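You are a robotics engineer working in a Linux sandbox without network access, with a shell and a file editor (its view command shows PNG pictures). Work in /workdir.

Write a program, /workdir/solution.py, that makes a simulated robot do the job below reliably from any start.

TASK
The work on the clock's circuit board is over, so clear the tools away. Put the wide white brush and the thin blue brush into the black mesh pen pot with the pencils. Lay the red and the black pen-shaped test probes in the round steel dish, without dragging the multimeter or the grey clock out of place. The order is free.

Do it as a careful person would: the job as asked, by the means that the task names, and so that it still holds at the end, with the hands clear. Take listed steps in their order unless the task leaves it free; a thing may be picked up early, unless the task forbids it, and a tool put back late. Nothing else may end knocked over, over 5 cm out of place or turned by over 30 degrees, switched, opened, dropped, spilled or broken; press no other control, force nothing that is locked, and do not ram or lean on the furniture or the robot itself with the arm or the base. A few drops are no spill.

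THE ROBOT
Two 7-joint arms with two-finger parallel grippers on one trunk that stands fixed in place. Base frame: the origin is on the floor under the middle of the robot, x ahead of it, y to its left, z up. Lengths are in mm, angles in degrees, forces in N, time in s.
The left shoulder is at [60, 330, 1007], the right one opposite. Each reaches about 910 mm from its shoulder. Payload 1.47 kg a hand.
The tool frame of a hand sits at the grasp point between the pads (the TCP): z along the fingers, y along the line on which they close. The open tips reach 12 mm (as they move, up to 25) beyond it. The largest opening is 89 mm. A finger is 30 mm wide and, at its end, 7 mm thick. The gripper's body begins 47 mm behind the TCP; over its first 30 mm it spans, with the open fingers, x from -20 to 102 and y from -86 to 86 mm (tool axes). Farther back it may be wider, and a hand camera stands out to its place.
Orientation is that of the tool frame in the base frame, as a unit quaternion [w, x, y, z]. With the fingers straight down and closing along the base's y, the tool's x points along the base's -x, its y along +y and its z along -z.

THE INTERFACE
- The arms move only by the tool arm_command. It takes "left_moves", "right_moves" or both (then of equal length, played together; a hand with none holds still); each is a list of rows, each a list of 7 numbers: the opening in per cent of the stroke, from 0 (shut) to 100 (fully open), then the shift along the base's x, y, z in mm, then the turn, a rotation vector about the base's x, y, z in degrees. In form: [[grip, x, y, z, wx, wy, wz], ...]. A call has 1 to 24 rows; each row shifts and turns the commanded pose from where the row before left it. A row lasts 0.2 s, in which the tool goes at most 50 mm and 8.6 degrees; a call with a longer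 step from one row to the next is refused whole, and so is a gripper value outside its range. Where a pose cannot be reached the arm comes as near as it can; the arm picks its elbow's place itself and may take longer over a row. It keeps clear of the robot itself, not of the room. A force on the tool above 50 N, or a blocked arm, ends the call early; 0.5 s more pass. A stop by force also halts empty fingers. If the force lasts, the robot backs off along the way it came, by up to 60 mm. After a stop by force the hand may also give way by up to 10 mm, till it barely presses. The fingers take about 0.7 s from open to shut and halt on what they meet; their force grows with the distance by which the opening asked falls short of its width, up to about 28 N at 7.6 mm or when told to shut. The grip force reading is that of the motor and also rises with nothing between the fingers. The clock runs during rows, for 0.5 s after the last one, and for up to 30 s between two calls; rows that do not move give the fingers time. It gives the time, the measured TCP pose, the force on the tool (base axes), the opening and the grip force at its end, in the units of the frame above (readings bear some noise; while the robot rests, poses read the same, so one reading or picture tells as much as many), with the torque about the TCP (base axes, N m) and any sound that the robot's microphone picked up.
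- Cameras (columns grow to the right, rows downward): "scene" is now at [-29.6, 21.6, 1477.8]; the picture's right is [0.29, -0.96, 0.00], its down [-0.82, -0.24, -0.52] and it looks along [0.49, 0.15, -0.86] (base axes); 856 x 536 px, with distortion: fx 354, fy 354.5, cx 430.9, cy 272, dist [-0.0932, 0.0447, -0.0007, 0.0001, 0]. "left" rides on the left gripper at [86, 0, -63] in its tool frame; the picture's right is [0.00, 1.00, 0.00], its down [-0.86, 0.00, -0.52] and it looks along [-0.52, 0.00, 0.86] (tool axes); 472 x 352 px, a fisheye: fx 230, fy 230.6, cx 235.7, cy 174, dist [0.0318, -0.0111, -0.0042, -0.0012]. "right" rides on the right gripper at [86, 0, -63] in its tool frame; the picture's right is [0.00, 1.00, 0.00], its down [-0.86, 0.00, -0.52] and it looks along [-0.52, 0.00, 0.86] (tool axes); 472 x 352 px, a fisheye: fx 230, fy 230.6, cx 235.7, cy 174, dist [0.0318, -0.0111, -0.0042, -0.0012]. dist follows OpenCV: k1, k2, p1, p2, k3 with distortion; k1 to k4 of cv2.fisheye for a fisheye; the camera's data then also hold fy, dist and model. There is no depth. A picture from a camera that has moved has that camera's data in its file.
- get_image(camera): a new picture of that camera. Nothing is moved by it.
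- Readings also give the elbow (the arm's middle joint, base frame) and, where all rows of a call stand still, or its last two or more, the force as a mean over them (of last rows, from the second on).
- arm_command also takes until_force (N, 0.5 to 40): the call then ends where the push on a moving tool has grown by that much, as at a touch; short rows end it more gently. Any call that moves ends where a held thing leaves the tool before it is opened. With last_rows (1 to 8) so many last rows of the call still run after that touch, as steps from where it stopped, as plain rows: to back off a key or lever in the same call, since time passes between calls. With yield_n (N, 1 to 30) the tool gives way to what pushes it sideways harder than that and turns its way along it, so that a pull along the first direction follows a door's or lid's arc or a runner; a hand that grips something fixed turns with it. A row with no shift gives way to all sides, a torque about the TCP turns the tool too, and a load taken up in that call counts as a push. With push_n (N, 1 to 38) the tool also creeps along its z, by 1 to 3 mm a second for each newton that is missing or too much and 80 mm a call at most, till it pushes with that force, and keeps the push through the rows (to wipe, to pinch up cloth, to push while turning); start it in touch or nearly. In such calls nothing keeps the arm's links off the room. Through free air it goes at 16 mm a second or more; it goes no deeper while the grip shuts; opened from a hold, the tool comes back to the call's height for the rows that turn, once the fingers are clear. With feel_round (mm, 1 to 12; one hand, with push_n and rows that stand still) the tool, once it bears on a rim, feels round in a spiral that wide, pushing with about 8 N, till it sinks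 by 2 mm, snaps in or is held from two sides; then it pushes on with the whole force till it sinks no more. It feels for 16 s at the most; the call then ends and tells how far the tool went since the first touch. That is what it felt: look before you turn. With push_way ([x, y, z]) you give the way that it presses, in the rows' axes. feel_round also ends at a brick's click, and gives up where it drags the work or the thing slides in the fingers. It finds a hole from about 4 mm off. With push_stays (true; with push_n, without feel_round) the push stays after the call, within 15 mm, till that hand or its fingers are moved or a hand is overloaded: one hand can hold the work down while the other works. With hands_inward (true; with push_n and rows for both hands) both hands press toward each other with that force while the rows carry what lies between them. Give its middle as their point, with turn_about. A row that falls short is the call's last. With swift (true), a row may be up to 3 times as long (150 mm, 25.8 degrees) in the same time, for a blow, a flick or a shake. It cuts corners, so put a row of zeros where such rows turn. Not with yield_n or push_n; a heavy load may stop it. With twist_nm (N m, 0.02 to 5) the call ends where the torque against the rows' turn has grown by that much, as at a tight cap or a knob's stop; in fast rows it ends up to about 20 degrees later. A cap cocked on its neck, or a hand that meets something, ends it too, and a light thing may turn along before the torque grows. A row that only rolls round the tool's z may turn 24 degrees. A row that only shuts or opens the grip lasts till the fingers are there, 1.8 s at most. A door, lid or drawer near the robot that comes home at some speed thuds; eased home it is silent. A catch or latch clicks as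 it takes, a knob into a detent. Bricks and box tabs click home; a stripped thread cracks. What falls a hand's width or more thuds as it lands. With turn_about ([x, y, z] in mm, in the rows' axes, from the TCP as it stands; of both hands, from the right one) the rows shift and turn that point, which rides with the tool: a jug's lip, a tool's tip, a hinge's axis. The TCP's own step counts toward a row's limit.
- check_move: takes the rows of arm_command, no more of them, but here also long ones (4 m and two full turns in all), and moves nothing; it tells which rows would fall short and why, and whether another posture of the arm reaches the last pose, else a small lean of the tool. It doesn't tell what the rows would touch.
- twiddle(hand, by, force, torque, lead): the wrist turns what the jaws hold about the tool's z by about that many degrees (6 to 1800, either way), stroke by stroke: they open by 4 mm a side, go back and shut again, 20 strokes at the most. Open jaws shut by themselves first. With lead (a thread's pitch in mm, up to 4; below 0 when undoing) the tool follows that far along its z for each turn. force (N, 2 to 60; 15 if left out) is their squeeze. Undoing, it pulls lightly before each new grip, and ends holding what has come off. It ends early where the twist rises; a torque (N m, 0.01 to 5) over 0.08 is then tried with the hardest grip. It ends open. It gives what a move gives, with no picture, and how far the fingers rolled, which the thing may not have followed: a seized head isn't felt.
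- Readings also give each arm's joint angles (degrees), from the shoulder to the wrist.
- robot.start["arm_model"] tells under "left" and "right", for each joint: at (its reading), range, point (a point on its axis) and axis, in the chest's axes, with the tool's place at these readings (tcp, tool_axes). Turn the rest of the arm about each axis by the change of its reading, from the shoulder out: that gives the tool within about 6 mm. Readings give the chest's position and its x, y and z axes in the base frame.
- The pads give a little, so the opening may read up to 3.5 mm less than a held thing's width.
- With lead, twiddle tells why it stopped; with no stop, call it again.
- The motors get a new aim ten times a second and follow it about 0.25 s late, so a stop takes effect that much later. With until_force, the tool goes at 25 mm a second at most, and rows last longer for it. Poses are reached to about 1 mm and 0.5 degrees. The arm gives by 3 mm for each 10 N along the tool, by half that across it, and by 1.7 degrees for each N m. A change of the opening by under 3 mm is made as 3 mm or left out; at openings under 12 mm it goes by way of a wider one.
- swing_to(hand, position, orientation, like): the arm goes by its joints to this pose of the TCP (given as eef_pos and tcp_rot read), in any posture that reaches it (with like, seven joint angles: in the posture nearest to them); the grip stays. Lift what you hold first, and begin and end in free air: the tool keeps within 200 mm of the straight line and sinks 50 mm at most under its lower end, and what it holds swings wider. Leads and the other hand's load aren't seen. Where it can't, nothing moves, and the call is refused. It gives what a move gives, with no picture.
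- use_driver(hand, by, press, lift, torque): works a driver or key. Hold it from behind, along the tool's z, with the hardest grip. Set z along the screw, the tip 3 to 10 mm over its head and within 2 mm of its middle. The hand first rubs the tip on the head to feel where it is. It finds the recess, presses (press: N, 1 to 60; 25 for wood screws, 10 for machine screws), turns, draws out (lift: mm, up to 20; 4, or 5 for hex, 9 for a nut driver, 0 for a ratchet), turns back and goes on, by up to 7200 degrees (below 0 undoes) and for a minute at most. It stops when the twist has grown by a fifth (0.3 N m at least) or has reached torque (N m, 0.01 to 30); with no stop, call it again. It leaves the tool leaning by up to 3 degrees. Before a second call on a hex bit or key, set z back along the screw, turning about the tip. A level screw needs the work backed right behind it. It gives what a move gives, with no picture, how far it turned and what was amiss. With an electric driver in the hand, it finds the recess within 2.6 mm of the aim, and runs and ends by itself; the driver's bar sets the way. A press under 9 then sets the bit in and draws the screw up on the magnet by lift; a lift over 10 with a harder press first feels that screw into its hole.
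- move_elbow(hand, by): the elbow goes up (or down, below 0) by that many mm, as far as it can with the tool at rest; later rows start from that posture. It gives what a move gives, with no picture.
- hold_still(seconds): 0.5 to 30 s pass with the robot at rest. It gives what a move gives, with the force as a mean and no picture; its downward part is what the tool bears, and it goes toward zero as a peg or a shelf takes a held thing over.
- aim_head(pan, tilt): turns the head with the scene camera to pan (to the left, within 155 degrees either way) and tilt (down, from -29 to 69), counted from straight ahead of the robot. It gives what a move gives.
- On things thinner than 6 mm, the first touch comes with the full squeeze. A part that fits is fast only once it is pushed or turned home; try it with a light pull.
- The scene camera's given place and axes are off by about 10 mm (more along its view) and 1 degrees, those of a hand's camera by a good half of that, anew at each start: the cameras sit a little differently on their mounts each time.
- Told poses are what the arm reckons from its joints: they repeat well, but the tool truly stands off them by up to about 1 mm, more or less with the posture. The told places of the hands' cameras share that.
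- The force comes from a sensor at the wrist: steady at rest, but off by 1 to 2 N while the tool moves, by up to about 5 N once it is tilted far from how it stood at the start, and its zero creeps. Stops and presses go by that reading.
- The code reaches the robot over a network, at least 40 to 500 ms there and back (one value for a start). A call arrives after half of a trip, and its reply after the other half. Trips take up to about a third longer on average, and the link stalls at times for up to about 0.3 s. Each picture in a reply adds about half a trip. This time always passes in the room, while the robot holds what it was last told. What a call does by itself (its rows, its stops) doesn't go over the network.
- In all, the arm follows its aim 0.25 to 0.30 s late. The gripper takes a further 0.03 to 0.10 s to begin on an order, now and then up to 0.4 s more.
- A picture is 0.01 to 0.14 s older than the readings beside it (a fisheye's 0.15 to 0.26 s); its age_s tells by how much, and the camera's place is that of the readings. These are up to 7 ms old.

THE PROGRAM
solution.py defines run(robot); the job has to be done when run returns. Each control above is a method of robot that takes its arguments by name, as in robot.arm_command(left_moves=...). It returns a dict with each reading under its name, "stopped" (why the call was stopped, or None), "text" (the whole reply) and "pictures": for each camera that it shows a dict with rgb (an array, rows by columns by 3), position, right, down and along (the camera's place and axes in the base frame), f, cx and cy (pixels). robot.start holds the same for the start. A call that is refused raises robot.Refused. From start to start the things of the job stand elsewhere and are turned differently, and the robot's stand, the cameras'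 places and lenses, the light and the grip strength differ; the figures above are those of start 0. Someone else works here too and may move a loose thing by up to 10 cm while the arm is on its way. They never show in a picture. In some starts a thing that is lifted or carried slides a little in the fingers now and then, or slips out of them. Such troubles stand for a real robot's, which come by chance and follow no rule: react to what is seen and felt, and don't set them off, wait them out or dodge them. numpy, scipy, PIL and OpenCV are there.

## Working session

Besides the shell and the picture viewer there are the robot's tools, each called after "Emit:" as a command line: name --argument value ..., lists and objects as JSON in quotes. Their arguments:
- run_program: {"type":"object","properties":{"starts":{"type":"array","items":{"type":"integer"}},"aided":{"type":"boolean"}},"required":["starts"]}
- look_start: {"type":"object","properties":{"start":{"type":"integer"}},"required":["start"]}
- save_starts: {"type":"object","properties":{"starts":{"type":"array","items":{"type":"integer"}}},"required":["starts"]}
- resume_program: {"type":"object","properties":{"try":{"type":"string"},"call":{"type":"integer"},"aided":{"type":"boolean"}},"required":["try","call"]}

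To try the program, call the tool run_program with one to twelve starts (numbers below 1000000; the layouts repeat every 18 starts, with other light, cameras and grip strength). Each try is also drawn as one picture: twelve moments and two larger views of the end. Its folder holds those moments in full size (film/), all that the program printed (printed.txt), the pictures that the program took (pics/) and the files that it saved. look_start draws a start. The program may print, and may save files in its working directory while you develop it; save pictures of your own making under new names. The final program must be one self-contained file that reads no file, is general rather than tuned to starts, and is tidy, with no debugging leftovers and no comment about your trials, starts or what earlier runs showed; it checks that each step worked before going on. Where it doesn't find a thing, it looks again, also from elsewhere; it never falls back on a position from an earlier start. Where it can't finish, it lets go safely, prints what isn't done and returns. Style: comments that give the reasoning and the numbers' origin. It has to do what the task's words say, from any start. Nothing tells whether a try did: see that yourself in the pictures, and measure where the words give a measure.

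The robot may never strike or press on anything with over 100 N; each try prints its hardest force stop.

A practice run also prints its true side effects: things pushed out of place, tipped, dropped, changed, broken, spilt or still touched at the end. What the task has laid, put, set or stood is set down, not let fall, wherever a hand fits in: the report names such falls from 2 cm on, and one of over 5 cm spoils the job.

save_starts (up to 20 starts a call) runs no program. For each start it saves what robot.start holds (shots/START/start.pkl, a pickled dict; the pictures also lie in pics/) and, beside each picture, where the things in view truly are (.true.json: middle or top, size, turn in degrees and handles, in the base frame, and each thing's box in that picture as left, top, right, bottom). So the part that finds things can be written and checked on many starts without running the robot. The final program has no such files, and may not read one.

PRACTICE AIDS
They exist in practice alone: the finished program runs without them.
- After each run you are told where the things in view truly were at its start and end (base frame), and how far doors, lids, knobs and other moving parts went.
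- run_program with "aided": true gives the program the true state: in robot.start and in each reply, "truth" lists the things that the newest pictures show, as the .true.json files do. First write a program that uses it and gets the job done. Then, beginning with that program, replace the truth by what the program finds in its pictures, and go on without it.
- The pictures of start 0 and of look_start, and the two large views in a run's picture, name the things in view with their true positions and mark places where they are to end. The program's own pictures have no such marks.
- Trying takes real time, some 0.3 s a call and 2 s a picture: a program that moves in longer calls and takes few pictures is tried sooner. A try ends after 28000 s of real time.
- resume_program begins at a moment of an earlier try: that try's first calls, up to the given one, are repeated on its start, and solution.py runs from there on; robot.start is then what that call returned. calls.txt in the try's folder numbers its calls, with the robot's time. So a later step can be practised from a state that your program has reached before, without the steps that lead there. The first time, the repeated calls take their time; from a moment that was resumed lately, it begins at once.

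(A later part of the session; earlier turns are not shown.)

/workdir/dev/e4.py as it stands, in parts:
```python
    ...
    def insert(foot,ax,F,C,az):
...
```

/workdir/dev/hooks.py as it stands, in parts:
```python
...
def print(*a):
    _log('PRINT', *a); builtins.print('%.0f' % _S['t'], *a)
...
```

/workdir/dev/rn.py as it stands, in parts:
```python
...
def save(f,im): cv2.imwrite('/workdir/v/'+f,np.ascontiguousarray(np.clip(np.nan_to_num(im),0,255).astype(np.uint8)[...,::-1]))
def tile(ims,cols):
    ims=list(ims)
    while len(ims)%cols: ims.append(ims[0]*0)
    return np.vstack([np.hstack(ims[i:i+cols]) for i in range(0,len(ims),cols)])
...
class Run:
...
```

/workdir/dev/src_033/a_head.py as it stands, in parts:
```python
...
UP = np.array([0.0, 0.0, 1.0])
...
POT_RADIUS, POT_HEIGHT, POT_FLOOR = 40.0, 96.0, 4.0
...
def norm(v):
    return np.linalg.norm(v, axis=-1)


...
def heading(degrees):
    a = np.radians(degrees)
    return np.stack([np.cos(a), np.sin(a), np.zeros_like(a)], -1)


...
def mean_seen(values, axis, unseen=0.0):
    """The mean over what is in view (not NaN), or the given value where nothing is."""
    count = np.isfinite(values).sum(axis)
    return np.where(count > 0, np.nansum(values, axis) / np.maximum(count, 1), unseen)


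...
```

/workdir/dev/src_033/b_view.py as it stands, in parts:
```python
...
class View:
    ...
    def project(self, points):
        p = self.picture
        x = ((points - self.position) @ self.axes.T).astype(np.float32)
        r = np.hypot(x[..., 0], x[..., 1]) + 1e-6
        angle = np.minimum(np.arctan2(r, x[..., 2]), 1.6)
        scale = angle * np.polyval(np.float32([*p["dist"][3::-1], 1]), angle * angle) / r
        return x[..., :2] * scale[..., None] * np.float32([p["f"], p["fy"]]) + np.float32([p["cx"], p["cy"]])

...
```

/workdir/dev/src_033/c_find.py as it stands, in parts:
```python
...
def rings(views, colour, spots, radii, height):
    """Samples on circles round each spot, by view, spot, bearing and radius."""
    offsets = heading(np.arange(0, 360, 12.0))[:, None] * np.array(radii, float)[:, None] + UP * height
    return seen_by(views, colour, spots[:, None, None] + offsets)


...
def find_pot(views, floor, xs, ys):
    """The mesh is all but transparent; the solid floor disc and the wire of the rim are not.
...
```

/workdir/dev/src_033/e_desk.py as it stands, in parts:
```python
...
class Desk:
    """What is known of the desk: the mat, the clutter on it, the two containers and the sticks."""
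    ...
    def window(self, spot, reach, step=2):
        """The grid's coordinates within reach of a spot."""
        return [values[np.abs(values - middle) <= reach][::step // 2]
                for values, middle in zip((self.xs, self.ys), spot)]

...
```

```bash
cd /workdir && cat src/a_head.py src/b_view.py; sed -n 1,150p src/c_find.py
```

```text
"""Clear the tools away: both brushes into the pen pot, both test probes into the steel dish.

The hand cameras survey the desk and calibrate themselves on the pattern of its mat. Each tool is
then found, gripped, checked in the hand, set down by touch and looked at again; whatever is not
where it belongs afterwards is taken up anew. Lengths are in mm, angles in degrees, forces in N.
"""
from dataclasses import dataclass, replace
from functools import lru_cache
from itertools import combinations, product

import cv2
import numpy as np
from scipy.ndimage import distance_transform_edt, map_coordinates
from scipy.optimize import least_squares
from scipy.spatial.transform import Rotation

UP = np.array([0.0, 0.0, 1.0])
CAMERA_AT = np.array([86.0, 0.0, -63.0])    # in the tool frame, from the robot's description

# The two containers, measured in the pictures; heights count from the mat.
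POT_RADIUS, POT_HEIGHT, POT_FLOOR = 40.0, 96.0, 4.0
DISH_RADIUS, DISH_HEIGHT, DISH_FLOOR_RADIUS, DISH_FLOOR = 75.5, 41.0, 56.0, 14.0
MAT_WIDTH = 900.0
CLUTTER_HEIGHT = 44.0                       # clock, mouse, meter and keyboard are all lower


@dataclass(frozen=True)
class Shape:
    """A long thin thing. Places along it count from its middle toward its tip or bristles."""
    name: str
    half_length: float
    half_width: float
    half_height: float
    parts: tuple        # (from, to, half width, colour), the main part first
    gaps: tuple         # (from, to, colour): that colour must have ended here
    least: float        # the score from which it counts as seen
    telling: tuple = ()     # the parts without which something else may pass for it
    wide: tuple = ()        # the direction in which it is widest, if it may be seen edge on


# Sizes as measured in the pictures.
RED_PROBE = Shape("red probe", 56, 6.5, 5.5,
                  ((-44, 22, 4.7, "red"), (-58, -46, 3, "red"), (24, 37, 3.2, "red"), (-72, -62, 1.5, "red"),
                   (40, 55, 0.7, "glint")), ((41, 58, "red"),), 0.35)
BLACK_PROBE = Shape("black probe", 56, 6.5, 5.5,
                    ((-44, 22, 4.5, "black"), (-58, -46, 2.8, "black"), (24, 38, 3, "black"), (40, 55, 1, "black"),
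                     (40, 55, 0.7, "glint")), ((58, 70, "black"), (-58, -44, "glint")), 0.36)
BLUE_BRUSH = Shape("blue brush", 84, 3.5, 3, ((-83, 45, 2.6, "blue"), (73, 83, 2.5, "yellow")),
                   ((-100, -86, "blue"), (48, 62, "blue")), 0.4)
WHITE_BRUSH = Shape("white brush", 89, 13.5, 4,
                    ((-63, -15, 9, "white"), (-15, 20, 7, "white"), (20, 32, 12, "white"),
                     (-85, -66, 7, "yellow"), (57, 88, 13, "yellow")),
                    ((-101, -90, "yellow"), (-63, -52, "yellow"), (91, 101, "yellow")), 0.42, (4,))
PENCILS = (Shape("yellow pencil", 76, 4, 4, ((-70, 70, 3.5, "yellow"),), (), 0.2),
           Shape("green pencil", 76, 4, 4, ((-70, 60, 3.5, "green"),), (), 0.2))


@dataclass
class Stick:
    """Where such a thing is: its middle and the unit vector toward its tip."""
    shape: Shape
    centre: np.ndarray
    axis: np.ndarray
    score: float = 0.0

    def at(self, along):
        return self.centre + np.multiply.outer(along, self.axis)

    def line(self, step=4.0):
        half = self.shape.half_length
        return self.at(np.linspace(-half, half, int(2 * half / step) + 1))

    def distance(self, points):
        half = self.shape.half_length
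        return norm(points - self.at(np.clip((points - self.centre) @ self.axis, -half, half)))

    def apart(self, other):
        """How far the ends of the two lie from each other, at the worse end."""
        return norm(self.line()[[0, -1]] - other.line()[[0, -1]]).max()


def norm(v):
    return np.linalg.norm(v, axis=-1)


def unit(v):
    return v / (norm(v)[..., None] + 1e-9)


def heading(degrees):
    a = np.radians(degrees)
    return np.stack([np.cos(a), np.sin(a), np.zeros_like(a)], -1)


def turn(axis, degrees):
    return Rotation.from_rotvec(np.multiply.outer(degrees, axis), degrees=True).as_matrix()


def angle_between(a, b):
    """The angle of the turn from one orientation to the other."""
    return np.degrees(np.arccos(np.clip(((a * b).sum((-2, -1)) - 1) / 2, -1, 1)))


def frame(z, x):
    """The orientation with this z axis whose x axis is nearest to the given one."""
    z = unit(z)
    y = unit(np.cross(z, x))
    return np.stack([np.cross(y, z), y, z], -1)


def grid(xs, ys, z):
    return np.stack(np.broadcast_arrays(xs[:, None], ys[None, :], z), -1).astype(float)


def ramp(value, low, high):
    return np.clip((value - low) / (high - low), 0, 1)


def blur(image, sigma):
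    return cv2.GaussianBlur(image, (0, 0), sigma)


def mean_seen(values, axis, unseen=0.0):
    """The mean over what is in view (not NaN), or the given value where nothing is."""
    count = np.isfinite(values).sum(axis)
    return np.where(count > 0, np.nansum(values, axis) / np.maximum(count, 1), unseen)


def tip_reach(gap):
    """How far the finger tips stand out beyond the TCP; measured by touching the desk."""
    return float(np.interp(gap, [0, 12, 25, 40, 60, 89], [24.3, 24.8, 25, 24, 21, 12]))


def hand_boxes(gap):
    """The hand as boxes (low corner, high corner) in the tool frame, from side views of it."""
    half, tip = gap / 2, tip_reach(gap)
    finger = [(half, half + 8, tip - 10, tip), (half, half + 13, tip - 43, tip - 10),
              (half, half + 26, tip - 52, tip - 43), (half, half + 39, tip - 61, tip - 52),
              (0, min(half + 52, 88), -58, tip - 61)]
    boxes = [((-15, min(s * a, s * b), low), (15, max(s * a, s * b), high))
             for a, b, low, high in finger for s in (1, -1)]
    boxes += [((-22, -55, -78), (38, 55, -47)), ((-42, -55, -250), (42, 55, -78)),
              ((38, -18, -104), (110, 18, -50))]
    return np.array(boxes, float)


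@lru_cache(maxsize=None)
def hand_points(gap):
    """Points all over the hand's surface, closer together on the fingers."""
    points = []
    for low, high in hand_boxes(gap):
        counts = np.ceil((high - low) / (5 if high[2] > -40 else 12)).astype(int) + 1
        box = np.array(list(product(*map(np.linspace, low, high, counts))))
        points.append(box[((box == low) | (box == high)).any(1)])
    return np.vstack(points)


# ---------------------------------------------------------------------------------- pictures

class View:
    """One picture of a hand camera, with a map per colour of how well each pixel fits it."""

    def __init__(self, picture, tcp, tool, gap):
        self.picture, self.tcp, self.tool, self.gap = picture, tcp, tool, gap
        self.rgb = picture["rgb"].astype(np.float32)
        self.maps = {}
        self.remount(np.zeros(6))

    def remount(self, mount):
        """Correct the told place of the camera by a shift and a turn in its own axes."""
        told = np.array([self.picture[k] for k in ("right", "down", "along")])
        self.position = self.picture["position"] + mount[:3] @ told
        self.axes = Rotation.from_rotvec(mount[3:6], degrees=True).as_matrix() @ told

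    def project(self, points):
        p = self.picture
        x = ((points - self.position) @ self.axes.T).astype(np.float32)
        r = np.hypot(x[..., 0], x[..., 1]) + 1e-6
        angle = np.minimum(np.arctan2(r, x[..., 2]), 1.6)
        scale = angle * np.polyval(np.float32([*p["dist"][3::-1], 1]), angle * angle) / r
        return x[..., :2] * scale[..., None] * np.float32([p["f"], p["fy"]]) + np.float32([p["cx"], p["cy"]])

    def on_plane(self, pixels, z):
        p = self.picture
        lens = np.array([[p["f"], 0, p["cx"]], [0, p["fy"], p["cy"]], [0, 0, 1]])
        xy = cv2.fisheye.undistortPoints(pixels.reshape(-1, 1, 2).astype(float), lens, np.array(p["dist"], float))
        rays = np.c_[xy[:, 0], np.ones(len(xy))] @ self.axes
        return self.position + rays * ((z - self.position[2]) / rays[:, 2:])

    def usable(self):
        """1 where the picture shows the room, NaN on the own hand and on the lens's dim rim."""
        rows, columns = self.rgb.shape[:2]
        hidden = np.zeros((rows, columns), np.uint8)
        steps = np.array(list(product(np.linspace(0, 1, 4), repeat=3)))
        for low, high in hand_boxes(self.gap)[:-2]:
            pixels = self.project(self.tcp + (low + steps * (high - low)) @ self.tool.T)
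            cv2.fillConvexPoly(hidden, cv2.convexHull(pixels.astype(np.int32)), 1)
        hidden = cv2.dilate(hidden, np.ones((9, 9), np.uint8))
        v, u = np.ogrid[:rows, :columns]
        rim = np.hypot(u - self.picture["cx"], v - self.picture["cy"]) > 1.03 * self.picture["f"]
        return np.where((hidden > 0) | rim, np.nan, 1).astype(np.float32)

    def read(self, image, points):
        """The image's values where the points appear, NaN outside of it."""
        pixels = self.project(points).reshape(-1, 2)
        padded = np.resize(pixels, (len(pixels) // 1024 + 1, 1024, 2))
        values = cv2.remap(image, padded, None, cv2.INTER_LINEAR, borderValue=(np.nan,) * 4)
        return values.reshape(-1, *image.shape[2:])[:len(pixels)].reshape(points.shape[:-1] + image.shape[2:])

    def sample(self, colour, points):
        return self.read(self.maps[colour], points)

    def tones(self, gains):
        """Brightness, brightness without the mat's thin white lines, and excess of blue."""
        rgb = blur(self.rgb * gains, 0.9)
        light = rgb.mean(2)
        ground = blur(cv2.morphologyEx(light, cv2.MORPH_OPEN, np.ones((7, 7))), 1.0)
        return light, ground, rgb[..., 2] - rgb[..., :2].mean(2)

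    def classify(self, palette):
        """Colours are judged against the mat's, which takes out the light and the colour cast."""
        r, g, b = np.log(blur(self.rgb * palette.gains, 0.6) + 4).transpose(2, 0, 1)
        light, ground, blue = self.tones(palette.gains)
        usable = self.usable()
        # Black plastic is as dark as the mat, but has only half of its blue tinge: 0 on the mat
        # and on its lines, about 1 on the plastic, 2 on anything plain grey or white.
        dull = (palette.tinge(light, ground) - blue) / (0.11 * ground + 1)
        spots = self.read(np.dstack([ground, dull]) * usable[..., None], palette.spots)
        matlike = np.abs(spots[:, 1]) < 0.5
        level = np.median(spots[matlike, 0]) if matlike.sum() > 300 else palette.level
        # Each ramp runs from about what the mat shows to about what the things of that colour show.
        maps = {"red": ramp(r - g, 0.3, 0.7) * ramp(r - b, 0.2, 0.5),
                "blue": ramp(b - r, 0.42, 0.75) * ramp(g - r, 0.0, 0.12),
                "yellow": ramp(g - b, 0.12, 0.35) * ramp(r - g, -0.05, 0.03) * ramp(r - g, 0.75, 0.55),
                "green": ramp(g - r, 0.12, 0.35) * ramp(g - b, -0.05, 0.05),
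                "white": (ramp(light / level, 1.0, 1.8) * ramp(np.abs(r - b - 0.08), 0.3, 0.18)
                          * np.maximum(ramp(dull, 0.8, 1.4), ramp(light / level, 2.8, 3.4))),
                "glint": ramp(light / (ground + 1), 1.1, 1.8),
                "dull": np.clip(dull, -0.5, 1.5),
                "not mat": np.clip(dull, -0.5, 1.2),
                "light": np.log(blur(self.rgb.mean(2), 0.6) + 10)}
        coloured = np.maximum.reduce([maps[c] for c in ("red", "yellow", "green")])
        maps["black"] = maps["not mat"] * (1 - coloured) * ramp(ground / level, 2.8, 2.0)
        maps["dark"] = maps["not mat"] * ramp(light / level, 3.0, 1.8)
        maps["mat"] = blur(ramp(np.abs(dull), 0.7, 0.3) * ramp(ground / level, 1.9, 1.5), 1.0)
        # A lead is red, or a thin black line that is neither one of the mat's nor a red thing's fringe.
        line = (np.clip(maps["black"], 0, 1) * ramp(light / (ground + 1), 1.35, 1.1)
                * (1 - cv2.dilate(maps["red"], np.ones((5, 5)))))
        maps["lead"] = np.maximum(cv2.morphologyEx(line, cv2.MORPH_TOPHAT, np.ones((9, 9))), 0.6 * maps["red"])
        self.maps = {name: (image * usable).astype(np.float32) for name, image in maps.items()}

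    def without(self, stick, margin, colour, value):
        """A colour's map in which a stick, if one is given, and a margin round it have this value."""
        image = self.maps[colour].copy()
        if stick:
            ends = self.project(stick.line()[[0, -1]]).round().astype(int).tolist()
            width = 2 * (stick.shape.half_width + margin) * self.picture["f"] / norm(stick.centre - self.position)
            cv2.line(image, *ends, value, int(width) + 1)
        return image

    def disc(self, centre, radius):
        """The pixels that a level disc covers."""
        outline = self.project(centre + radius * heading(np.arange(0, 360, 10.0)))
        return cv2.fillPoly(np.zeros(self.rgb.shape[:2], np.uint8), [outline.astype(np.int32)], 1) > 0

    def mark_dish(self, dish):
        """On steel the black probe is told by being darker than what is round it, not by its tinge."""
        light = np.log(blur(self.rgb.max(2), 0.8) + 10)
        size = 2 * int(11 * self.picture["f"] / norm(dish - self.position)) + 3
        # Opening takes the highlight off the probe, closing then takes the probe off the steel.
        light = cv2.morphologyEx(light, cv2.MORPH_OPEN, np.ones((5, 5)))
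        steel = cv2.morphologyEx(light, cv2.MORPH_CLOSE, cv2.getStructuringElement(cv2.MORPH_ELLIPSE, (size, size)))
        dark = ramp(steel - light, 0.08, 0.4) * (1 - self.maps["red"])
        # The dish's wall is a dark band itself, so nothing is concluded there.
        whole = self.disc(dish + UP * DISH_HEIGHT, DISH_RADIUS + 3) | self.disc(dish, DISH_FLOOR_RADIUS + 6)
        floor = (self.disc(dish + UP * DISH_FLOOR, DISH_FLOOR_RADIUS - 2)
                 & self.disc(dish + UP * DISH_HEIGHT, DISH_RADIUS - 3))
        self.maps["black"][whole] = self.maps["not mat"][whole] = np.where(floor, dark, np.nan)[whole]


class Palette:
    """How the mat looks to one camera, learnt from the desk's middle, most of which it covers."""

    def __init__(self, views, spots):
        self.spots = spots
        seen = np.vstack([v.read(blur(v.rgb, 1.5) * v.usable()[..., None], spots) for v in views])
        seen = seen[np.isfinite(seen[:, 1])]
        dark = seen[seen[:, 1] < np.percentile(seen[:, 1], 60)]
        chroma = np.log((dark[:, ::2] + 1) / (dark[:, 1:2] + 1))
        # Among the dark things the mat is the bluer cluster.
        blueness = chroma[:, 1] - chroma[:, 0]
        middle = np.median(chroma[blueness > np.percentile(blueness, 55)], 0)
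        for _ in range(5):
            middle = chroma[norm(chroma - middle) < 0.05].mean(0)
        # With the mat's log(R/G) at -0.08 and its log(B/G) at 0.19, white things come out white.
        self.gains = np.exp([-0.08 - middle[0], 0, 0.19 - middle[1]]).astype(np.float32)
        tones = np.vstack([v.read(np.dstack(v.tones(self.gains)) * v.usable()[..., None], spots) for v in views])
        light, ground, blue = tones[np.isfinite(tones[:, 0])].T
        self.level = np.median(ground[np.abs(blue / (ground + 1) - 0.25) < 0.05])
        self.weights = np.array([0.24, 0.1, 0.0])
        for width in (0.07, 0.05, 0.05):
            mat = (np.abs(blue - self.tinge(light, ground)) < width * (ground + 5)) & (ground < 1.5 * self.level)
            terms = np.c_[ground, light - ground, np.ones_like(light)]
            self.weights = np.linalg.lstsq(terms[mat], blue[mat], rcond=None)[0]

    def tinge(self, light, ground):
        """The excess of blue that the mat would have at this brightness."""
        a, b, c = self.weights.astype(np.float32)
        return a * ground + b * (light - ground) + c


def match_patches(views, plane, reach):
    """Pixel pairs that show the same bit of the mat, found on views laid flat onto the plane."""
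    half, flat, pairs = 20, [], []
    for view in views:
        grey = view.read(np.log(view.rgb.mean(2) + 20) * view.usable(), plane)
        steep = norm(plane - view.position) < 1.6 * (view.position[2] - plane[0, 0, 2])
        good = (np.isfinite(grey) & steep).astype(np.uint8)
        grey = np.nan_to_num(grey, nan=np.nanmean(grey))
        good = cv2.erode(good, np.ones((2 * half + 1,) * 2, np.uint8), borderValue=0)
        # The keyboard has more corners than the mat, and its keys would pass for the plane.
        good[cv2.blur(np.nan_to_num(view.sample("mat", plane)), (2 * half + 1,) * 2) < 0.6] = 0
        good[:half + reach] = good[-half - reach - 1:] = good[:, :half + reach] = good[:, -half - reach - 1:] = 0
        flat.append((blur(grey, 0.8) - blur(grey, 4), good))
    for i, j in combinations(range(len(views)), 2):
        corners = cv2.goodFeaturesToTrack(flat[i][0], 80, 0.01, 18, mask=flat[i][1] & flat[j][1], blockSize=15)
        found = []
        for u, v in [] if corners is None else corners[:, 0].astype(int):
            wide = half + reach
            fit = cv2.matchTemplate(flat[j][0][v - wide:v + wide + 1, u - wide:u + wide + 1],
                                    flat[i][0][v - half:v + half + 1, u - half:u + half + 1], cv2.TM_CCOEFF_NORMED)
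            _, best, _, (du, dv) = cv2.minMaxLoc(fit)
            if best > 0.7 and 0 < min(du, dv) and max(du, dv) < 2 * reach:
                peak = [d - reach + (a - c) / (2 * (a - 2 * b + c) - 1e-9)
                        for d, (a, b, c) in ((dv, fit[dv - 1:dv + 2, du]), (du, fit[dv, du - 1:du + 2]))]
                found.append((plane[v, u], plane[v, u] + [*peak, 0]))
        if found:
            here, there = np.array(found).transpose(1, 0, 2)
            pairs.append((views[i], views[i].project(here), views[j], views[j].project(there)))
    return pairs


def calibrate(views, xs, ys, floor):
    """The camera's mount and the mat's height at which all views agree on the mat's pattern.

    Returns both, and the median disagreement that is left (infinite with too few matches).
    """
    def errors(x):
        for view in views:
            view.remount(x)
        apart = [(a.on_plane(pa, x[6]) - b.on_plane(pb, x[6]))[:, :2].ravel() for a, pa, b, pb in pairs]
        # The mount is off by some 5 mm, more along the view, and half a degree, as the description has it.
        return np.concatenate(apart + [x[:3] / [5, 5, 10], x[3:6] / 0.5])

    x = np.r_[np.zeros(6), floor]
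    # Each round starts from a better fit, so it searches less far and trusts its matches more.
    for reach, noise in ((32, 1.5), (12, 1.0), (6, 0.6)):
        for view in views:
            view.remount(x)
        pairs = match_patches(views, grid(xs, ys, x[6]), reach)
        if sum(len(pair[1]) for pair in pairs) < 25:
            return np.zeros(6), floor, np.inf
        x = least_squares(errors, x, loss="cauchy", f_scale=noise).x
    return x[:6], x[6], np.median(norm(errors(x)[:-6].reshape(-1, 2)))


# ---------------------------------------------------------------------------------- finding things

NOT_BESIDE = {"black": "not mat"}     # black only tells where plain mat lies on both sides


def seen_by(views, colour, points):
    """One row of samples per view."""
    return np.array([view.sample(colour, points) for view in views])


def stick_scores(shape, views, centres, axes):
    """For each pose, how much more the parts show their colours than their flanks do.

    Returns the scores and, per pose, in how many views the whole stick is seen (a fraction).
    """
    total, weight, trust = 0.0, 0.0, 1.0
    sideways = [unit(np.cross(axes, centres - view.position)) for view in views]
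    # Colour bleeds by a pixel or two, hence the flanks lie three pixels outside.
    margins = [3 * norm(centres.mean(0) - view.position) / view.picture["f"] for view in views]
    for part, (start, end, half, colour) in enumerate(shape.parts):
        along = np.linspace(start, end, int((end - start) / 4) + 2)
        line = centres[:, None] + along[:, None] * axes[:, None]
        points = []
        for side, margin in zip(sideways, margins):
            facing = (side @ shape.wide) ** 2 if shape.wide else np.ones(len(side))
            seen_half = np.sqrt(facing * half ** 2 + (1 - facing) * min(half, shape.half_height) ** 2)
            across = np.outer(seen_half, [0, -0.9, 0.9, -1, 1]) + [0, 0, 0, -margin, margin]
            points.append(line[:, :, None] + across[:, None, :, None] * side[:, None, None])
        values = np.array([np.concatenate([view.sample(colour, p[:, :, :3]),
                                           view.sample(NOT_BESIDE.get(colour, colour), p[:, :, 3:])], -1)
                           for view, p in zip(views, points)])
        seen = np.isfinite(values).all(-1)
        sums = np.where(seen[..., None], values, 0).sum(2)
        # The weaker edge and the stronger flank count: so the score peaks on the centre line, and
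        # the border of a broad thing scores nothing.
        ridge = (0.6 * sums[..., 0] + 0.4 * sums[..., 1:3].min(-1)
                 - 0.75 * sums[..., 3:].max(-1) - 0.25 * sums[..., 3:].min(-1))
        total = total + ridge.sum(0) * (end - start) / len(along)
        weight = weight + seen.sum((0, 2)) * (end - start) / len(along)
        if part in shape.telling:
            trust = trust * (0.4 + 0.6 * ramp((ridge.sum(0) + 0.3) / (seen.sum((0, 2)) + 1), 0, 0.3))
    length = sum(end - start for start, end, _, _ in shape.parts)
    cover = weight / length
    for start, end, colour in shape.gaps:
        line = centres[:, None] + np.linspace(start, end, 5)[:, None] * axes[:, None]
        total = total - 0.6 * (end - start) * np.nansum(seen_by(views, colour, line), (0, 2)) / 5
    # What is mostly hidden must not win on the strength of a few pixels.
    return trust * total / (length * np.maximum(cover, 0.5 * len(views))), cover


def refine(guess, views, directions, spread, ground=None, slide=True):
    """Move both ends of a stick along the given directions till it fits best (cross-entropy search).

    The ends stay on or above the ground, a function that gives its height at points.
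    """
    shape, random = guess.shape, np.random.default_rng(0)
    directions = np.array(directions, float)
    ends = guess.line()[[0, -1]]

    def poses(x):
        moved = ends + x[:, :1, None] * guess.axis + x[:, 1:].reshape(len(x), 2, -1) @ directions
        if ground:
            moved[..., 2] = np.maximum(moved[..., 2], ground(moved) + shape.half_height)
        return moved.mean(1), unit(moved[:, 1] - moved[:, 0])

    mean = np.zeros(1 + 2 * len(directions))
    scatter = spread ** 2 * np.diag([4.0 if slide else 1e-6] + [1.0] * (len(mean) - 1))
    for _ in range(5 + 2 * len(mean)):
        x = mean + random.standard_normal((70, len(mean))) @ np.linalg.cholesky(scatter).T
        steps = x[np.argsort(stick_scores(shape, views, *poses(x))[0])[-12:]] - mean
        mean, scatter = mean + steps.mean(0), 0.6 * steps.T @ steps / len(steps) + 0.3 * scatter
    centre, axis = poses(mean[None])
    return Stick(shape, centre[0], axis[0], stick_scores(shape, views, centre, axis)[0][0])


def best_of(shape, views, centres, axes, count):
    """The best of many poses, leaving out those that nearly repeat a better one."""
    scores = np.concatenate([stick_scores(shape, views, centres[i:i + 500], axes[i:i + 500])[0]
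                             for i in range(0, len(centres), 500)])
    sticks = []
    for i in np.argsort(-scores)[:60 * count]:
        stick = Stick(shape, centres[i], axes[i], scores[i])
        if len(sticks) < count and all(stick.apart(other) > 15 for other in sticks):
            sticks.append(stick)
    return sticks


def find_lying(shape, views, ground, bears, xs, ys):
    """Search a grid of 2 mm for a stick that lies on the ground or on the clutter.

    The function bears tells in which poses a stick could be at rest.
    """
    floor = np.min(ground(grid(xs, ys, 0)))
    start, end, half, colour = shape.parts[0]
    u = grid(*[np.arange(-(end - start) / 2 - 8, (end - start) / 2 + 9, 2.0)] * 2, 0)
    u -= u.mean((0, 1))
    centres, axes = [], []
    # A ridge filter of the main part's size is run over planes from the ground to the clutter's top.
    for height in (shape.half_height, 16, 28, 40):
        plane = grid(xs, ys, floor + height)
        flat, beside = [(np.nansum(v, 0) / np.maximum(np.isfinite(v).sum(0), 0.5 * len(views))).astype(np.float32)
                        for v in (seen_by(views, c, plane) for c in (colour, NOT_BESIDE.get(colour, colour)))]
        best, angles = np.full(flat.shape, -1.0), np.zeros(flat.shape)
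        for angle in range(0, 180, 6):
            along, across = np.abs(u @ heading(angle)) < (end - start) / 2, u @ heading(angle + 90)
            bands = [along * np.exp(-((across - offset) / width) ** 2)
                     for offset, width in ((0, 0.7 * half + 1), (half + 5.5, 2), (-half - 5.5, 2))]
            middle, left, right = [cv2.filter2D(image, -1, band / band.sum())
                                   for image, band in zip((flat, beside, beside), bands)]
            ridge = middle - np.maximum(left, right)
            angles[ridge > best] = angle
            best = np.maximum(best, ridge)
        peaks = np.argwhere(best == cv2.dilate(best, np.ones((7, 7))))
        for i, j in sorted(peaks, key=lambda peak: -best[tuple(peak)])[:8]:
            for sign, shift, slope in product((1, -1), (-24, -12, 0, 12, 24), (-0.2, 0, 0.2) if height > 10 else (0,)):
                axes.append(unit(sign * heading(angles[i, j]) + slope * UP))
                centres.append(plane[i, j] + (shift - (start + end) / 2) * axes[-1])
    centres, axes = np.array(centres), np.array(axes)
    borne = bears(shape, centres, axes)
    if not borne.any():
        return Stick(shape, centres[0], axes[0])
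    best = max((settle(guess, views, ground, bears) for guess in best_of(shape, views, centres[borne], axes[borne], 3)),
               key=lambda stick: stick.score)
    # The line is the easy part; where the stick ends on it, and which way it points, is tried anew.
    line = best.at(np.arange(-40.0, 41, 4))
    again = [best_of(shape, views, line, np.tile(sign * best.axis, (len(line), 1)), 1)[0] for sign in (1, -1)]
    return max([settle(guess, views, ground, bears) for guess in again] + [best], key=lambda stick: stick.score)


def settle(guess, views, ground, bears):
    """Refine a guess both as lying on the ground, which is far likelier, and as raised off it."""
    shape, across = guess.shape, unit(np.cross(UP, guess.axis))
    raised = refine(guess, views, [across, UP], 4, ground)
    ends = raised.line()[[0, -1]]
    if (ends[:, 2] - ground(ends)).max() < shape.half_height + 4:    # less than the views can tell
        guess, raised.score = raised, 0.0
    sunk = Stick(shape, guess.centre * [1, 1, 0], unit(guess.axis * [1, 1, 0]))
    flat = refine(sunk, views, [across], 3, ground)
    for stick in (flat, raised):
        stick.score *= bears(shape, stick.centre, stick.axis)
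    return raised if 0.88 * raised.score > flat.score else flat


def find_rolled(last, views, ground, bears):
    """Search round the pose in which a stick was let go; that it lies there counts as likelier."""
    across = unit(np.cross(UP, last.axis))
    centres = (last.at(np.arange(-12.0, 13, 4))[:, None] + np.arange(-24.0, 25, 2)[:, None] * across).reshape(-1, 3)
    guess = best_of(last.shape, views, centres, np.tile(last.axis, (len(centres), 1)), 1)[0]
    stick = settle(guess, views, ground, bears)
    stick.score *= 1.25
```

```bash
cd /workdir && grep -n "look p" runs/033_start117/log.txt | awk '$2+0>=540 && $2+0<=705' | cut -c1-120 | tail -12; cat dev/pg.py; cat > /tmp/a.py <<'E'
import sys; sys.path.insert(0,'/workdir/dev')
from rn import *
ims=[]
for name,t0,pot,bad in (('033_start116',501,(535,-195.5,752.9),(415,-69.4,752.9)),('033_start117',564,(540.3,-180.5,753.2),(560.5,-167.5,753.2))):
    R=Run(name); n=int(re.search(r'%d look p(\d+)'%t0,R.log).group(1))
    for i in (n-1,n):
        v=R.v(i); im=(255*(v.rgb/255)**0.7).copy()
        im=cv2.resize(im,None,fx=1.6,fy=1.6,interpolation=cv2.INTER_CUBIC)
        for p,c in ((pot,(0,255,0)),(bad,(255,0,0))):
            for h in (4,96):
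                for u in v.project(np.array(p)+UP*h+40*heading(np.arange(0,360,20.))): cv2.circle(im,tuple(np.int32(u*1.6+.3)),1,c,-1)
        ims.append(im)
save('a.png',tile(ims,2))
E
python /tmp/a.py
```

```text
221:  549 look p055 left cam [ 474.2   54.5 1101.1]  (3s)
227:  564 look p056 left cam [ 474.2   54.5 1101.1]  (3s)
241:  604 look p057 right cam [ 598.1 -288.  1026.6]  (2s)
242:  608 look p058 right cam [ 439.1 -223.8 1027.6]  (2s)
243:  614 look p059 right cam [ 536.4  -89.  1026.1]  (2s)
246:  621 look p060 right cam [ 715.1   43.2 1027.9]  (2s)
247:  626 look p061 right cam [ 547.7   42.6 1028.2]  (2s)
248:  633 look p062 right cam [ 587.6  205.4 1026.8]  (2s)
252:  649 look p063 right cam [626.2  96.8 961.2]  (2s)
256:  655 look p064 right cam [626.5  96.2 896.3]  (2s)
266:  685 look p065 left cam [ 600.9   55.4 1101.6]  (2s)
272:  700 look p066 left cam [ 600.9   55.3 1101.6]  (3s)
# usage: pg.py run scale cols gamma n...   (tiles brightened pkl pictures into v/a.png)
import sys,glob,pickle,cv2,numpy as np
run,sc,cols,gm=sys.argv[1],float(sys.argv[2]),int(sys.argv[3]),float(sys.argv[4]); ims=[]
for n in sys.argv[5:]:
    p=pickle.load(open(glob.glob(f'/workdir/runs/{run}/p{int(n):03d}_*')[0],'rb'))
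    im=np.uint8(255*(p['rgb']/255.)**gm); im=cv2.resize(im,None,fx=sc,fy=sc,interpolation=cv2.INTER_CUBIC)[...,::-1].copy()
    cv2.putText(im,n,(4,16),0,.55,(0,255,255),2); ims.append(im)
while len(ims)%cols: ims.append(ims[0]*0)
cv2.imwrite('/workdir/v/a.png',np.vstack([np.hstack(ims[i:i+cols]) for i in range(0,len(ims),cols)]))
```

View /workdir/v/a.png

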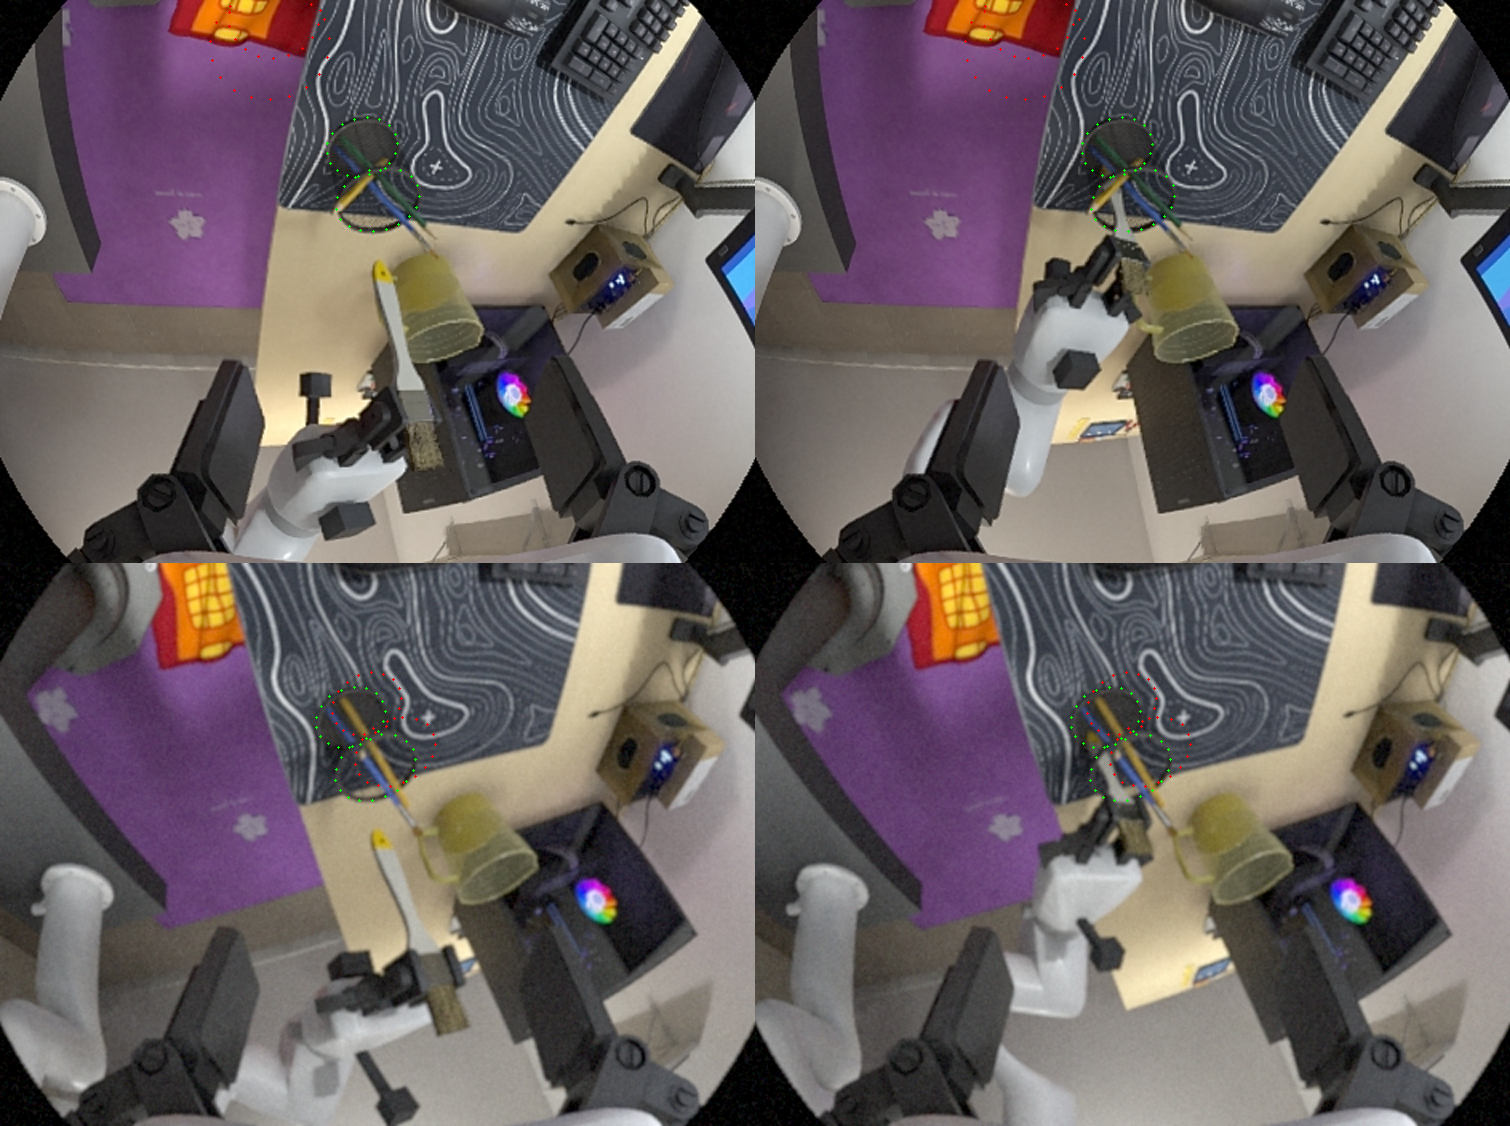

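```bash
cd /workdir && cat > /tmp/a.py <<'E'
import sys; sys.path.insert(0,'/workdir/dev')
from rn import *
for d in sorted(glob.glob('/workdir/runs/03[23]_start*')):
    R=Run(os.path.basename(d)); L=R.log.split('\n'); D=Desk(R.floor)
    D.front=float(re.search(r'edges ([\d.]+)',R.log).group(1))
    pot=None; last=None
    for l in L:
        m=re.search(r'look p(\d+)',l)
        if m: last=int(m.group(1))
        m=re.search(r'find_home pot (\w+) \[([^\]]*)\] sc ([\d.]+) n(\d)',l)
        if not m: continue
        p=np.array(m.group(2).split(),float); n=int(m.group(4))
        if n>2: pot=p; continue
        if n==2: continue
        v=R.v(last); xs,ys=D.window(pot,130,6)
        w=find_pot([v],R.floor,xs[xs>D.front],ys)
        loc=lambda c: find_pot([v],R.floor,c[0]+np.arange(-2,3.,2),c[1]+np.arange(-2,3.,2))
        s0=loc(pot)
        off=[max(loc(pot+r*heading(b))[0] for b in np.arange(0,360,30.)) for r in (25,50,90)]
        print(d[-3:],l[:5],'logged %.2f d%.0f | wide %.2f d%.0f | local %.2f d%.1f | off'%(float(m.group(3)),norm(p-pot),w[0],norm(w[1]-pot),s0[0],norm(s0[1]-pot)),np.round(off,2),flush=True)
E
time python /tmp/a.py
```

```text
121   324 logged 0.35 d3 | wide 0.35 d3 | local 0.35 d3.5 | off [0.26 0.14 0.14]
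121   338 logged 0.28 d3 | wide 0.28 d3 | local 0.28 d2.5 | off [0.24 0.2  0.17]
121   423 logged 0.39 d1 | wide 0.39 d1 | local 0.39 d0.9 | off [0.25 0.21 0.18]
121   438 logged 0.36 d2 | wide 0.36 d2 | local 0.36 d2.1 | off [0.24 0.21 0.1 ]
122   376 logged 0.56 d4 | wide 0.56 d4 | local 0.56 d3.7 | off [0.28 0.16 0.2 ]
122   391 logged 0.55 d4 | wide 0.55 d4 | local 0.55 d4.0 | off [0.33 0.25 0.18]
122   511 logged 0.53 d3 | wide 0.53 d3 | local 0.53 d3.2 | off [0.31 0.18 0.15]
112   358 logged 0.44 d4 | wide 0.44 d4 | local 0.44 d4.1 | off [0.28 0.21 0.26]
112   469 logged 0.42 d3 | wide 0.42 d3 | local 0.42 d3.0 | off [0.27 0.18 0.15]
113   358 logged 0.56 d2 | wide 0.56 d2 | local 0.56 d2.5 | off [0.29 0.16 0.13]
113   461 logged 0.52 d3 | wide 0.52 d3 | local 0.52 d3.0 | off [0.33 0.21 0.08]
114   317 logged 0.50 d2 | wide 0.50 d3 | local 0.50 d2.5 | off [0.27 0.15 0.16]
114   330 logged 0.43 d2 | wide 0.43 d2 | local 0.43 d2.4 | off [0.23 0.21 0.16]
114   415 logged 0.52 d1 | wide 0.52 d1 | local 0.52 d0.9 | off [0.25 0.21 0.13]
114   430 logged 0.48 d1 | wide 0.48 d1 | local 0.48 d0.9 | off [0.26 0.24 0.14]
115   427 logged 0.51 d1 | wide 0.51 d1 | local 0.51 d1.3 | off [0.28 0.19 0.17]
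115   559 logged 0.43 d3 | wide 0.43 d3 | local 0.43 d3.4 | off [0.26 0.21 0.08]
116   385 logged 0.44 d1 | wide 0.44 d1 | local 0.44 d1.1 | off [0.3  0.21 0.25]
116   501 logged 0.43 d173 | wide 0.42 d2 | local 0.42 d1.5 | off [0.37 0.21 0.26]
116   638 logged 0.41 d173 | wide 0.40 d2 | local 0.40 d1.6 | off [0.38 0.23 0.25]
116   777 logged 0.42 d173 | wide 0.37 d23 | local 0.37 d1.5 | off [0.37 0.24 0.25]
116   918 logged 0.42 d173 | wide 0.42 d1 | local 0.42 d1.3 | off [0.38 0.25 0.25]
116  1059 logged 0.43 d173 | wide 0.41 d1 | local 0.41 d1.1 | off [0.38 0.25 0.27]
116  1205 logged 0.42 d2 | wide 0.42 d2 | local 0.42 d1.8 | off [0.38 0.25 0.28]
117   438 logged 0.49 d1 | wide 0.49 d1 | local 0.49 d0.6 | off [0.29 0.16 0.13]
117   453 logged 0.49 d1 | wide 0.48 d1 | local 0.49 d1.1 | off [0.3  0.22 0.14]
117   564 logged 0.38 d25 | wide 0.38 d25 | local 0.30 d1.0 | off [0.38 0.21 0.1 ]
117   685 logged 0.39 d1 | wide 0.38 d1 | local 0.38 d0.8 | off [0.34 0.15 0.1 ]
117   700 logged 0.36 d20 | wide 0.36 d20 | local 0.37 d1.0 | off [0.36 0.15 0.15]
118   455 logged 0.52 d2 | wide 0.52 d2 | local 0.52 d2.0 | off [0.26 0.2  0.13]
118   469 logged 0.37 d4 | wide 0.38 d5 | local 0.38 d4.5 | off [0.26 0.21 0.11]
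118   583 logged 0.34 d6 | wide 0.34 d6 | local 0.34 d5.9 | off [0.32 0.24 0.22]
119   338 logged 0.44 d1 | wide 0.44 d1 | local 0.44 d0.9 | off [0.25 0.15 0.13]
119   352 logged 0.42 d1 | wide 0.43 d1 | local 0.43 d0.8 | off [0.27 0.15 0.16]
119   444 logged 0.47 d1 | wide 0.47 d1 | local 0.47 d1.1 | off [0.27 0.13 0.21]
119   458 logged 0.37 d1 | wide 0.37 d1 | local 0.37 d1.3 | off [0.27 0.1  0.14]
120   426 logged 0.54 d3 | wide 0.54 d3 | local 0.54 d2.7 | off [0.29 0.17 0.14]
120   541 logged 0.46 d3 | wide 0.46 d3 | local 0.46 d2.4 | off [0.24 0.19 0.24]
123   351 logged 0.40 d1 | wide 0.40 d1 | local 0.40 d0.9 | off [0.25 0.17 0.24]
123   451 logged 0.35 d22 | wide 0.35 d22 | local 0.34 d3.0 | off [0.35 0.17 0.19]
123   529 logged 0.39 d0 | wide 0.39 d1 | local 0.39 d0.5 | off [0.35 0.21 0.15]
124   374 logged 0.43 d4 | wide 0.43 d4 | local 0.43 d3.8 | off [0.31 0.25 0.22]
124   485 logged 0.50 d3 | wide 0.50 d3 | local 0.50 d3.1 | off [0.26 0.26 0.08]
125   404 logged 0.59 d2 | wide 0.59 d2 | local 0.59 d1.5 | off [0.31 0.19 0.2 ]
125   419 logged 0.48 d3 | wide 0.48 d3 | local 0.48 d2.5 | off [0.25 0.22 0.17]
125   511 logged 0.61 d1 | wide 0.61 d1 | local 0.61 d1.2 | off [0.29 0.2  0.17]
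125   526 logged 0.44 d2 | wide 0.43 d2 | local 0.44 d1.7 | off [0.3  0.13 0.21]
real	0m45.274s
user	0m43.783s
sys	0m0.344s
```

```bash
cd /workdir && cat > /tmp/a.py <<'E'
import sys; sys.path.insert(0,'/workdir/dev')
from rn import *
def bare(v,p):
    s=rings([v],'dull',p[None],(12,22,32),POT_FLOOR)
    return mean_seen(np.clip(s,0,1).ravel(),0)
def bare2(v,p):
    s=rings([v],'mat',p[None],(12,22,32),POT_FLOOR)
    return mean_seen(s.ravel(),0)
for d in sorted(glob.glob('/workdir/runs/03[23]_start*')):
    R=Run(os.path.basename(d)); L=R.log.split('\n')
    pot=None; last=None
    for k,l in enumerate(L):
        m=re.search(r'look p(\d+)',l)
        if m: last=int(m.group(1))
        m=re.search(r'find_home pot (\w+) \[([^\]]*)\] sc ([\d.]+) n(\d)',l)
        if not m: continue
        p=np.array(m.group(2).split(),float); n=int(m.group(4))
        if ' lower ' not in L[k+1]: pot=p; continue
        a,b=R.v(last-1),R.v(last)
        out=''
        for f in (bare,bare2):
            off=[[f(b,pot+r*heading(x)) for x in np.arange(0,360,30.)] for r in (30,50,90)]
            out+=' | before %.2f after %.2f off med %s'%(f(a,pot),f(b,pot),np.round(np.median(off,1),2))
        print(d[-3:],l[:5],out,flush=True)
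E
time python /tmp/a.py
```

```text
121   338  | before 1.00 after 0.80 off med [0.73 0.59 0.58] | before 0.00 after 0.03 off med [0.22 0.46 0.47]
121   438  | before 0.83 after 0.82 off med [0.69 0.48 0.22] | before 0.04 after 0.03 off med [0.26 0.6  0.86]
122   391  | before 1.00 after 0.97 off med [0.68 0.32 0.03] | before 0.00 after 0.02 off med [0.31 0.63 0.87]
122   511  | before 1.00 after 1.00 off med [0.7  0.33 0.03] | before 0.00 after 0.00 off med [0.3  0.64 0.88]
112   358  | before 1.00 after 1.00 off med [0.8  0.5  0.25] | before 0.00 after 0.00 off med [0.23 0.56 0.79]
112   469  | before 1.00 after 1.00 off med [0.8  0.51 0.23] | before 0.00 after 0.00 off med [0.23 0.55 0.79]
113   358  | before 1.00 after 1.00 off med [0.72 0.38 0.09] | before 0.00 after 0.00 off med [0.28 0.61 0.73]
113   461  | before 0.95 after 0.95 off med [0.69 0.34 0.07] | before 0.01 after 0.01 off med [0.31 0.64 0.68]
114   330  | before 1.00 after 0.79 off med [0.65 0.42 0.33] | before 0.00 after 0.04 off med [0.29 0.62 0.71]
114   430  | before 0.81 after 0.81 off med [0.65 0.41 0.06] | before 0.04 after 0.03 off med [0.29 0.64 0.96]
115   427  | before 1.00 after 0.97 off med [0.75 0.45 0.07] | before 0.00 after 0.02 off med [0.23 0.42 0.26]
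115   559  | before 1.00 after 1.00 off med [0.79 0.46 0.35] | before 0.00 after 0.00 off med [0.22 0.43 0.32]
116   385  | before 1.00 after 0.99 off med [0.85 0.67 0.4 ] | before 0.00 after 0.01 off med [0.16 0.33 0.41]
116   501  | before 0.87 after 0.88 off med [0.73 0.52 0.2 ] | before 0.02 after 0.02 off med [0.2  0.42 0.52]
116   638  | before 0.87 after 0.88 off med [0.75 0.49 0.24] | before 0.02 after 0.02 off med [0.19 0.46 0.59]
116   777  | before 0.87 after 0.88 off med [0.75 0.49 0.23] | before 0.02 after 0.02 off med [0.2  0.48 0.61]
116   918  | before 0.87 after 0.88 off med [0.74 0.47 0.2 ] | before 0.02 after 0.02 off med [0.19 0.43 0.57]
116  1059  | before 0.87 after 0.88 off med [0.73 0.46 0.22] | before 0.02 after 0.01 off med [0.18 0.42 0.54]
116  1205  | before 0.87 after 0.88 off med [0.74 0.46 0.2 ] | before 0.02 after 0.02 off med [0.2  0.45 0.55]
117   453  | before 1.00 after 0.94 off med [0.72 0.41 0.17] | before 0.00 after 0.02 off med [0.27 0.6  0.79]
117   564  | before 0.72 after 0.78 off med [0.67 0.38 0.14] | before 0.03 after 0.03 off med [0.29 0.63 0.75]
117   700  | before 0.84 after 0.84 off med [0.69 0.38 0.17] | before 0.03 after 0.03 off med [0.28 0.63 0.8 ]
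118   469  | before 1.00 after 0.81 off med [0.65 0.39 0.23] | before 0.00 after 0.04 off med [0.29 0.62 0.79]
118   583  | before 0.90 after 0.90 off med [0.69 0.39 0.22] | before 0.01 after 0.02 off med [0.27 0.53 0.73]
119   352  | before 1.00 after 0.97 off med [0.73 0.38 0.08] | before 0.00 after 0.02 off med [0.28 0.63 0.92]
119   458  | before 1.00 after 1.00 off med [0.78 0.46 0.5 ] | before 0.00 after 0.00 off med [0.23 0.54 0.47]
120   426  | before 1.00 after 0.98 off med [0.7  0.35 0.04] | before 0.00 after 0.02 off med [0.3  0.62 0.69]
120   541  | before 0.81 after 0.80 off med [0.63 0.34 0.04] | before 0.03 after 0.03 off med [0.3  0.62 0.66]
123   351  | before 1.00 after 1.00 off med [0.8  0.54 0.23] | before 0.00 after 0.00 off med [0.23 0.51 0.73]
123   451  | before 0.85 after 0.86 off med [0.73 0.51 0.31] | before 0.03 after 0.02 off med [0.22 0.52 0.69]
123   529  | before 0.93 after 0.94 off med [0.73 0.46 0.28] | before 0.01 after 0.02 off med [0.26 0.56 0.78]
124   374  | before 1.00 after 0.86 off med [0.68 0.34 0.06] | before 0.00 after 0.04 off med [0.31 0.67 0.89]
124   485  | before 0.75 after 0.74 off med [0.58 0.35 0.09] | before 0.04 after 0.05 off med [0.31 0.65 0.88]
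125   419  | before 1.00 after 0.74 off med [0.56 0.29 0.04] | before 0.00 after 0.06 off med [0.32 0.51 0.63]
125   526  | before 0.78 after 0.79 off med [0.58 0.28 0.05] | before 0.05 after 0.03 off med [0.32 0.55 0.61]
real	0m6.982s
user	0m6.915s
sys	0m0.164s
```

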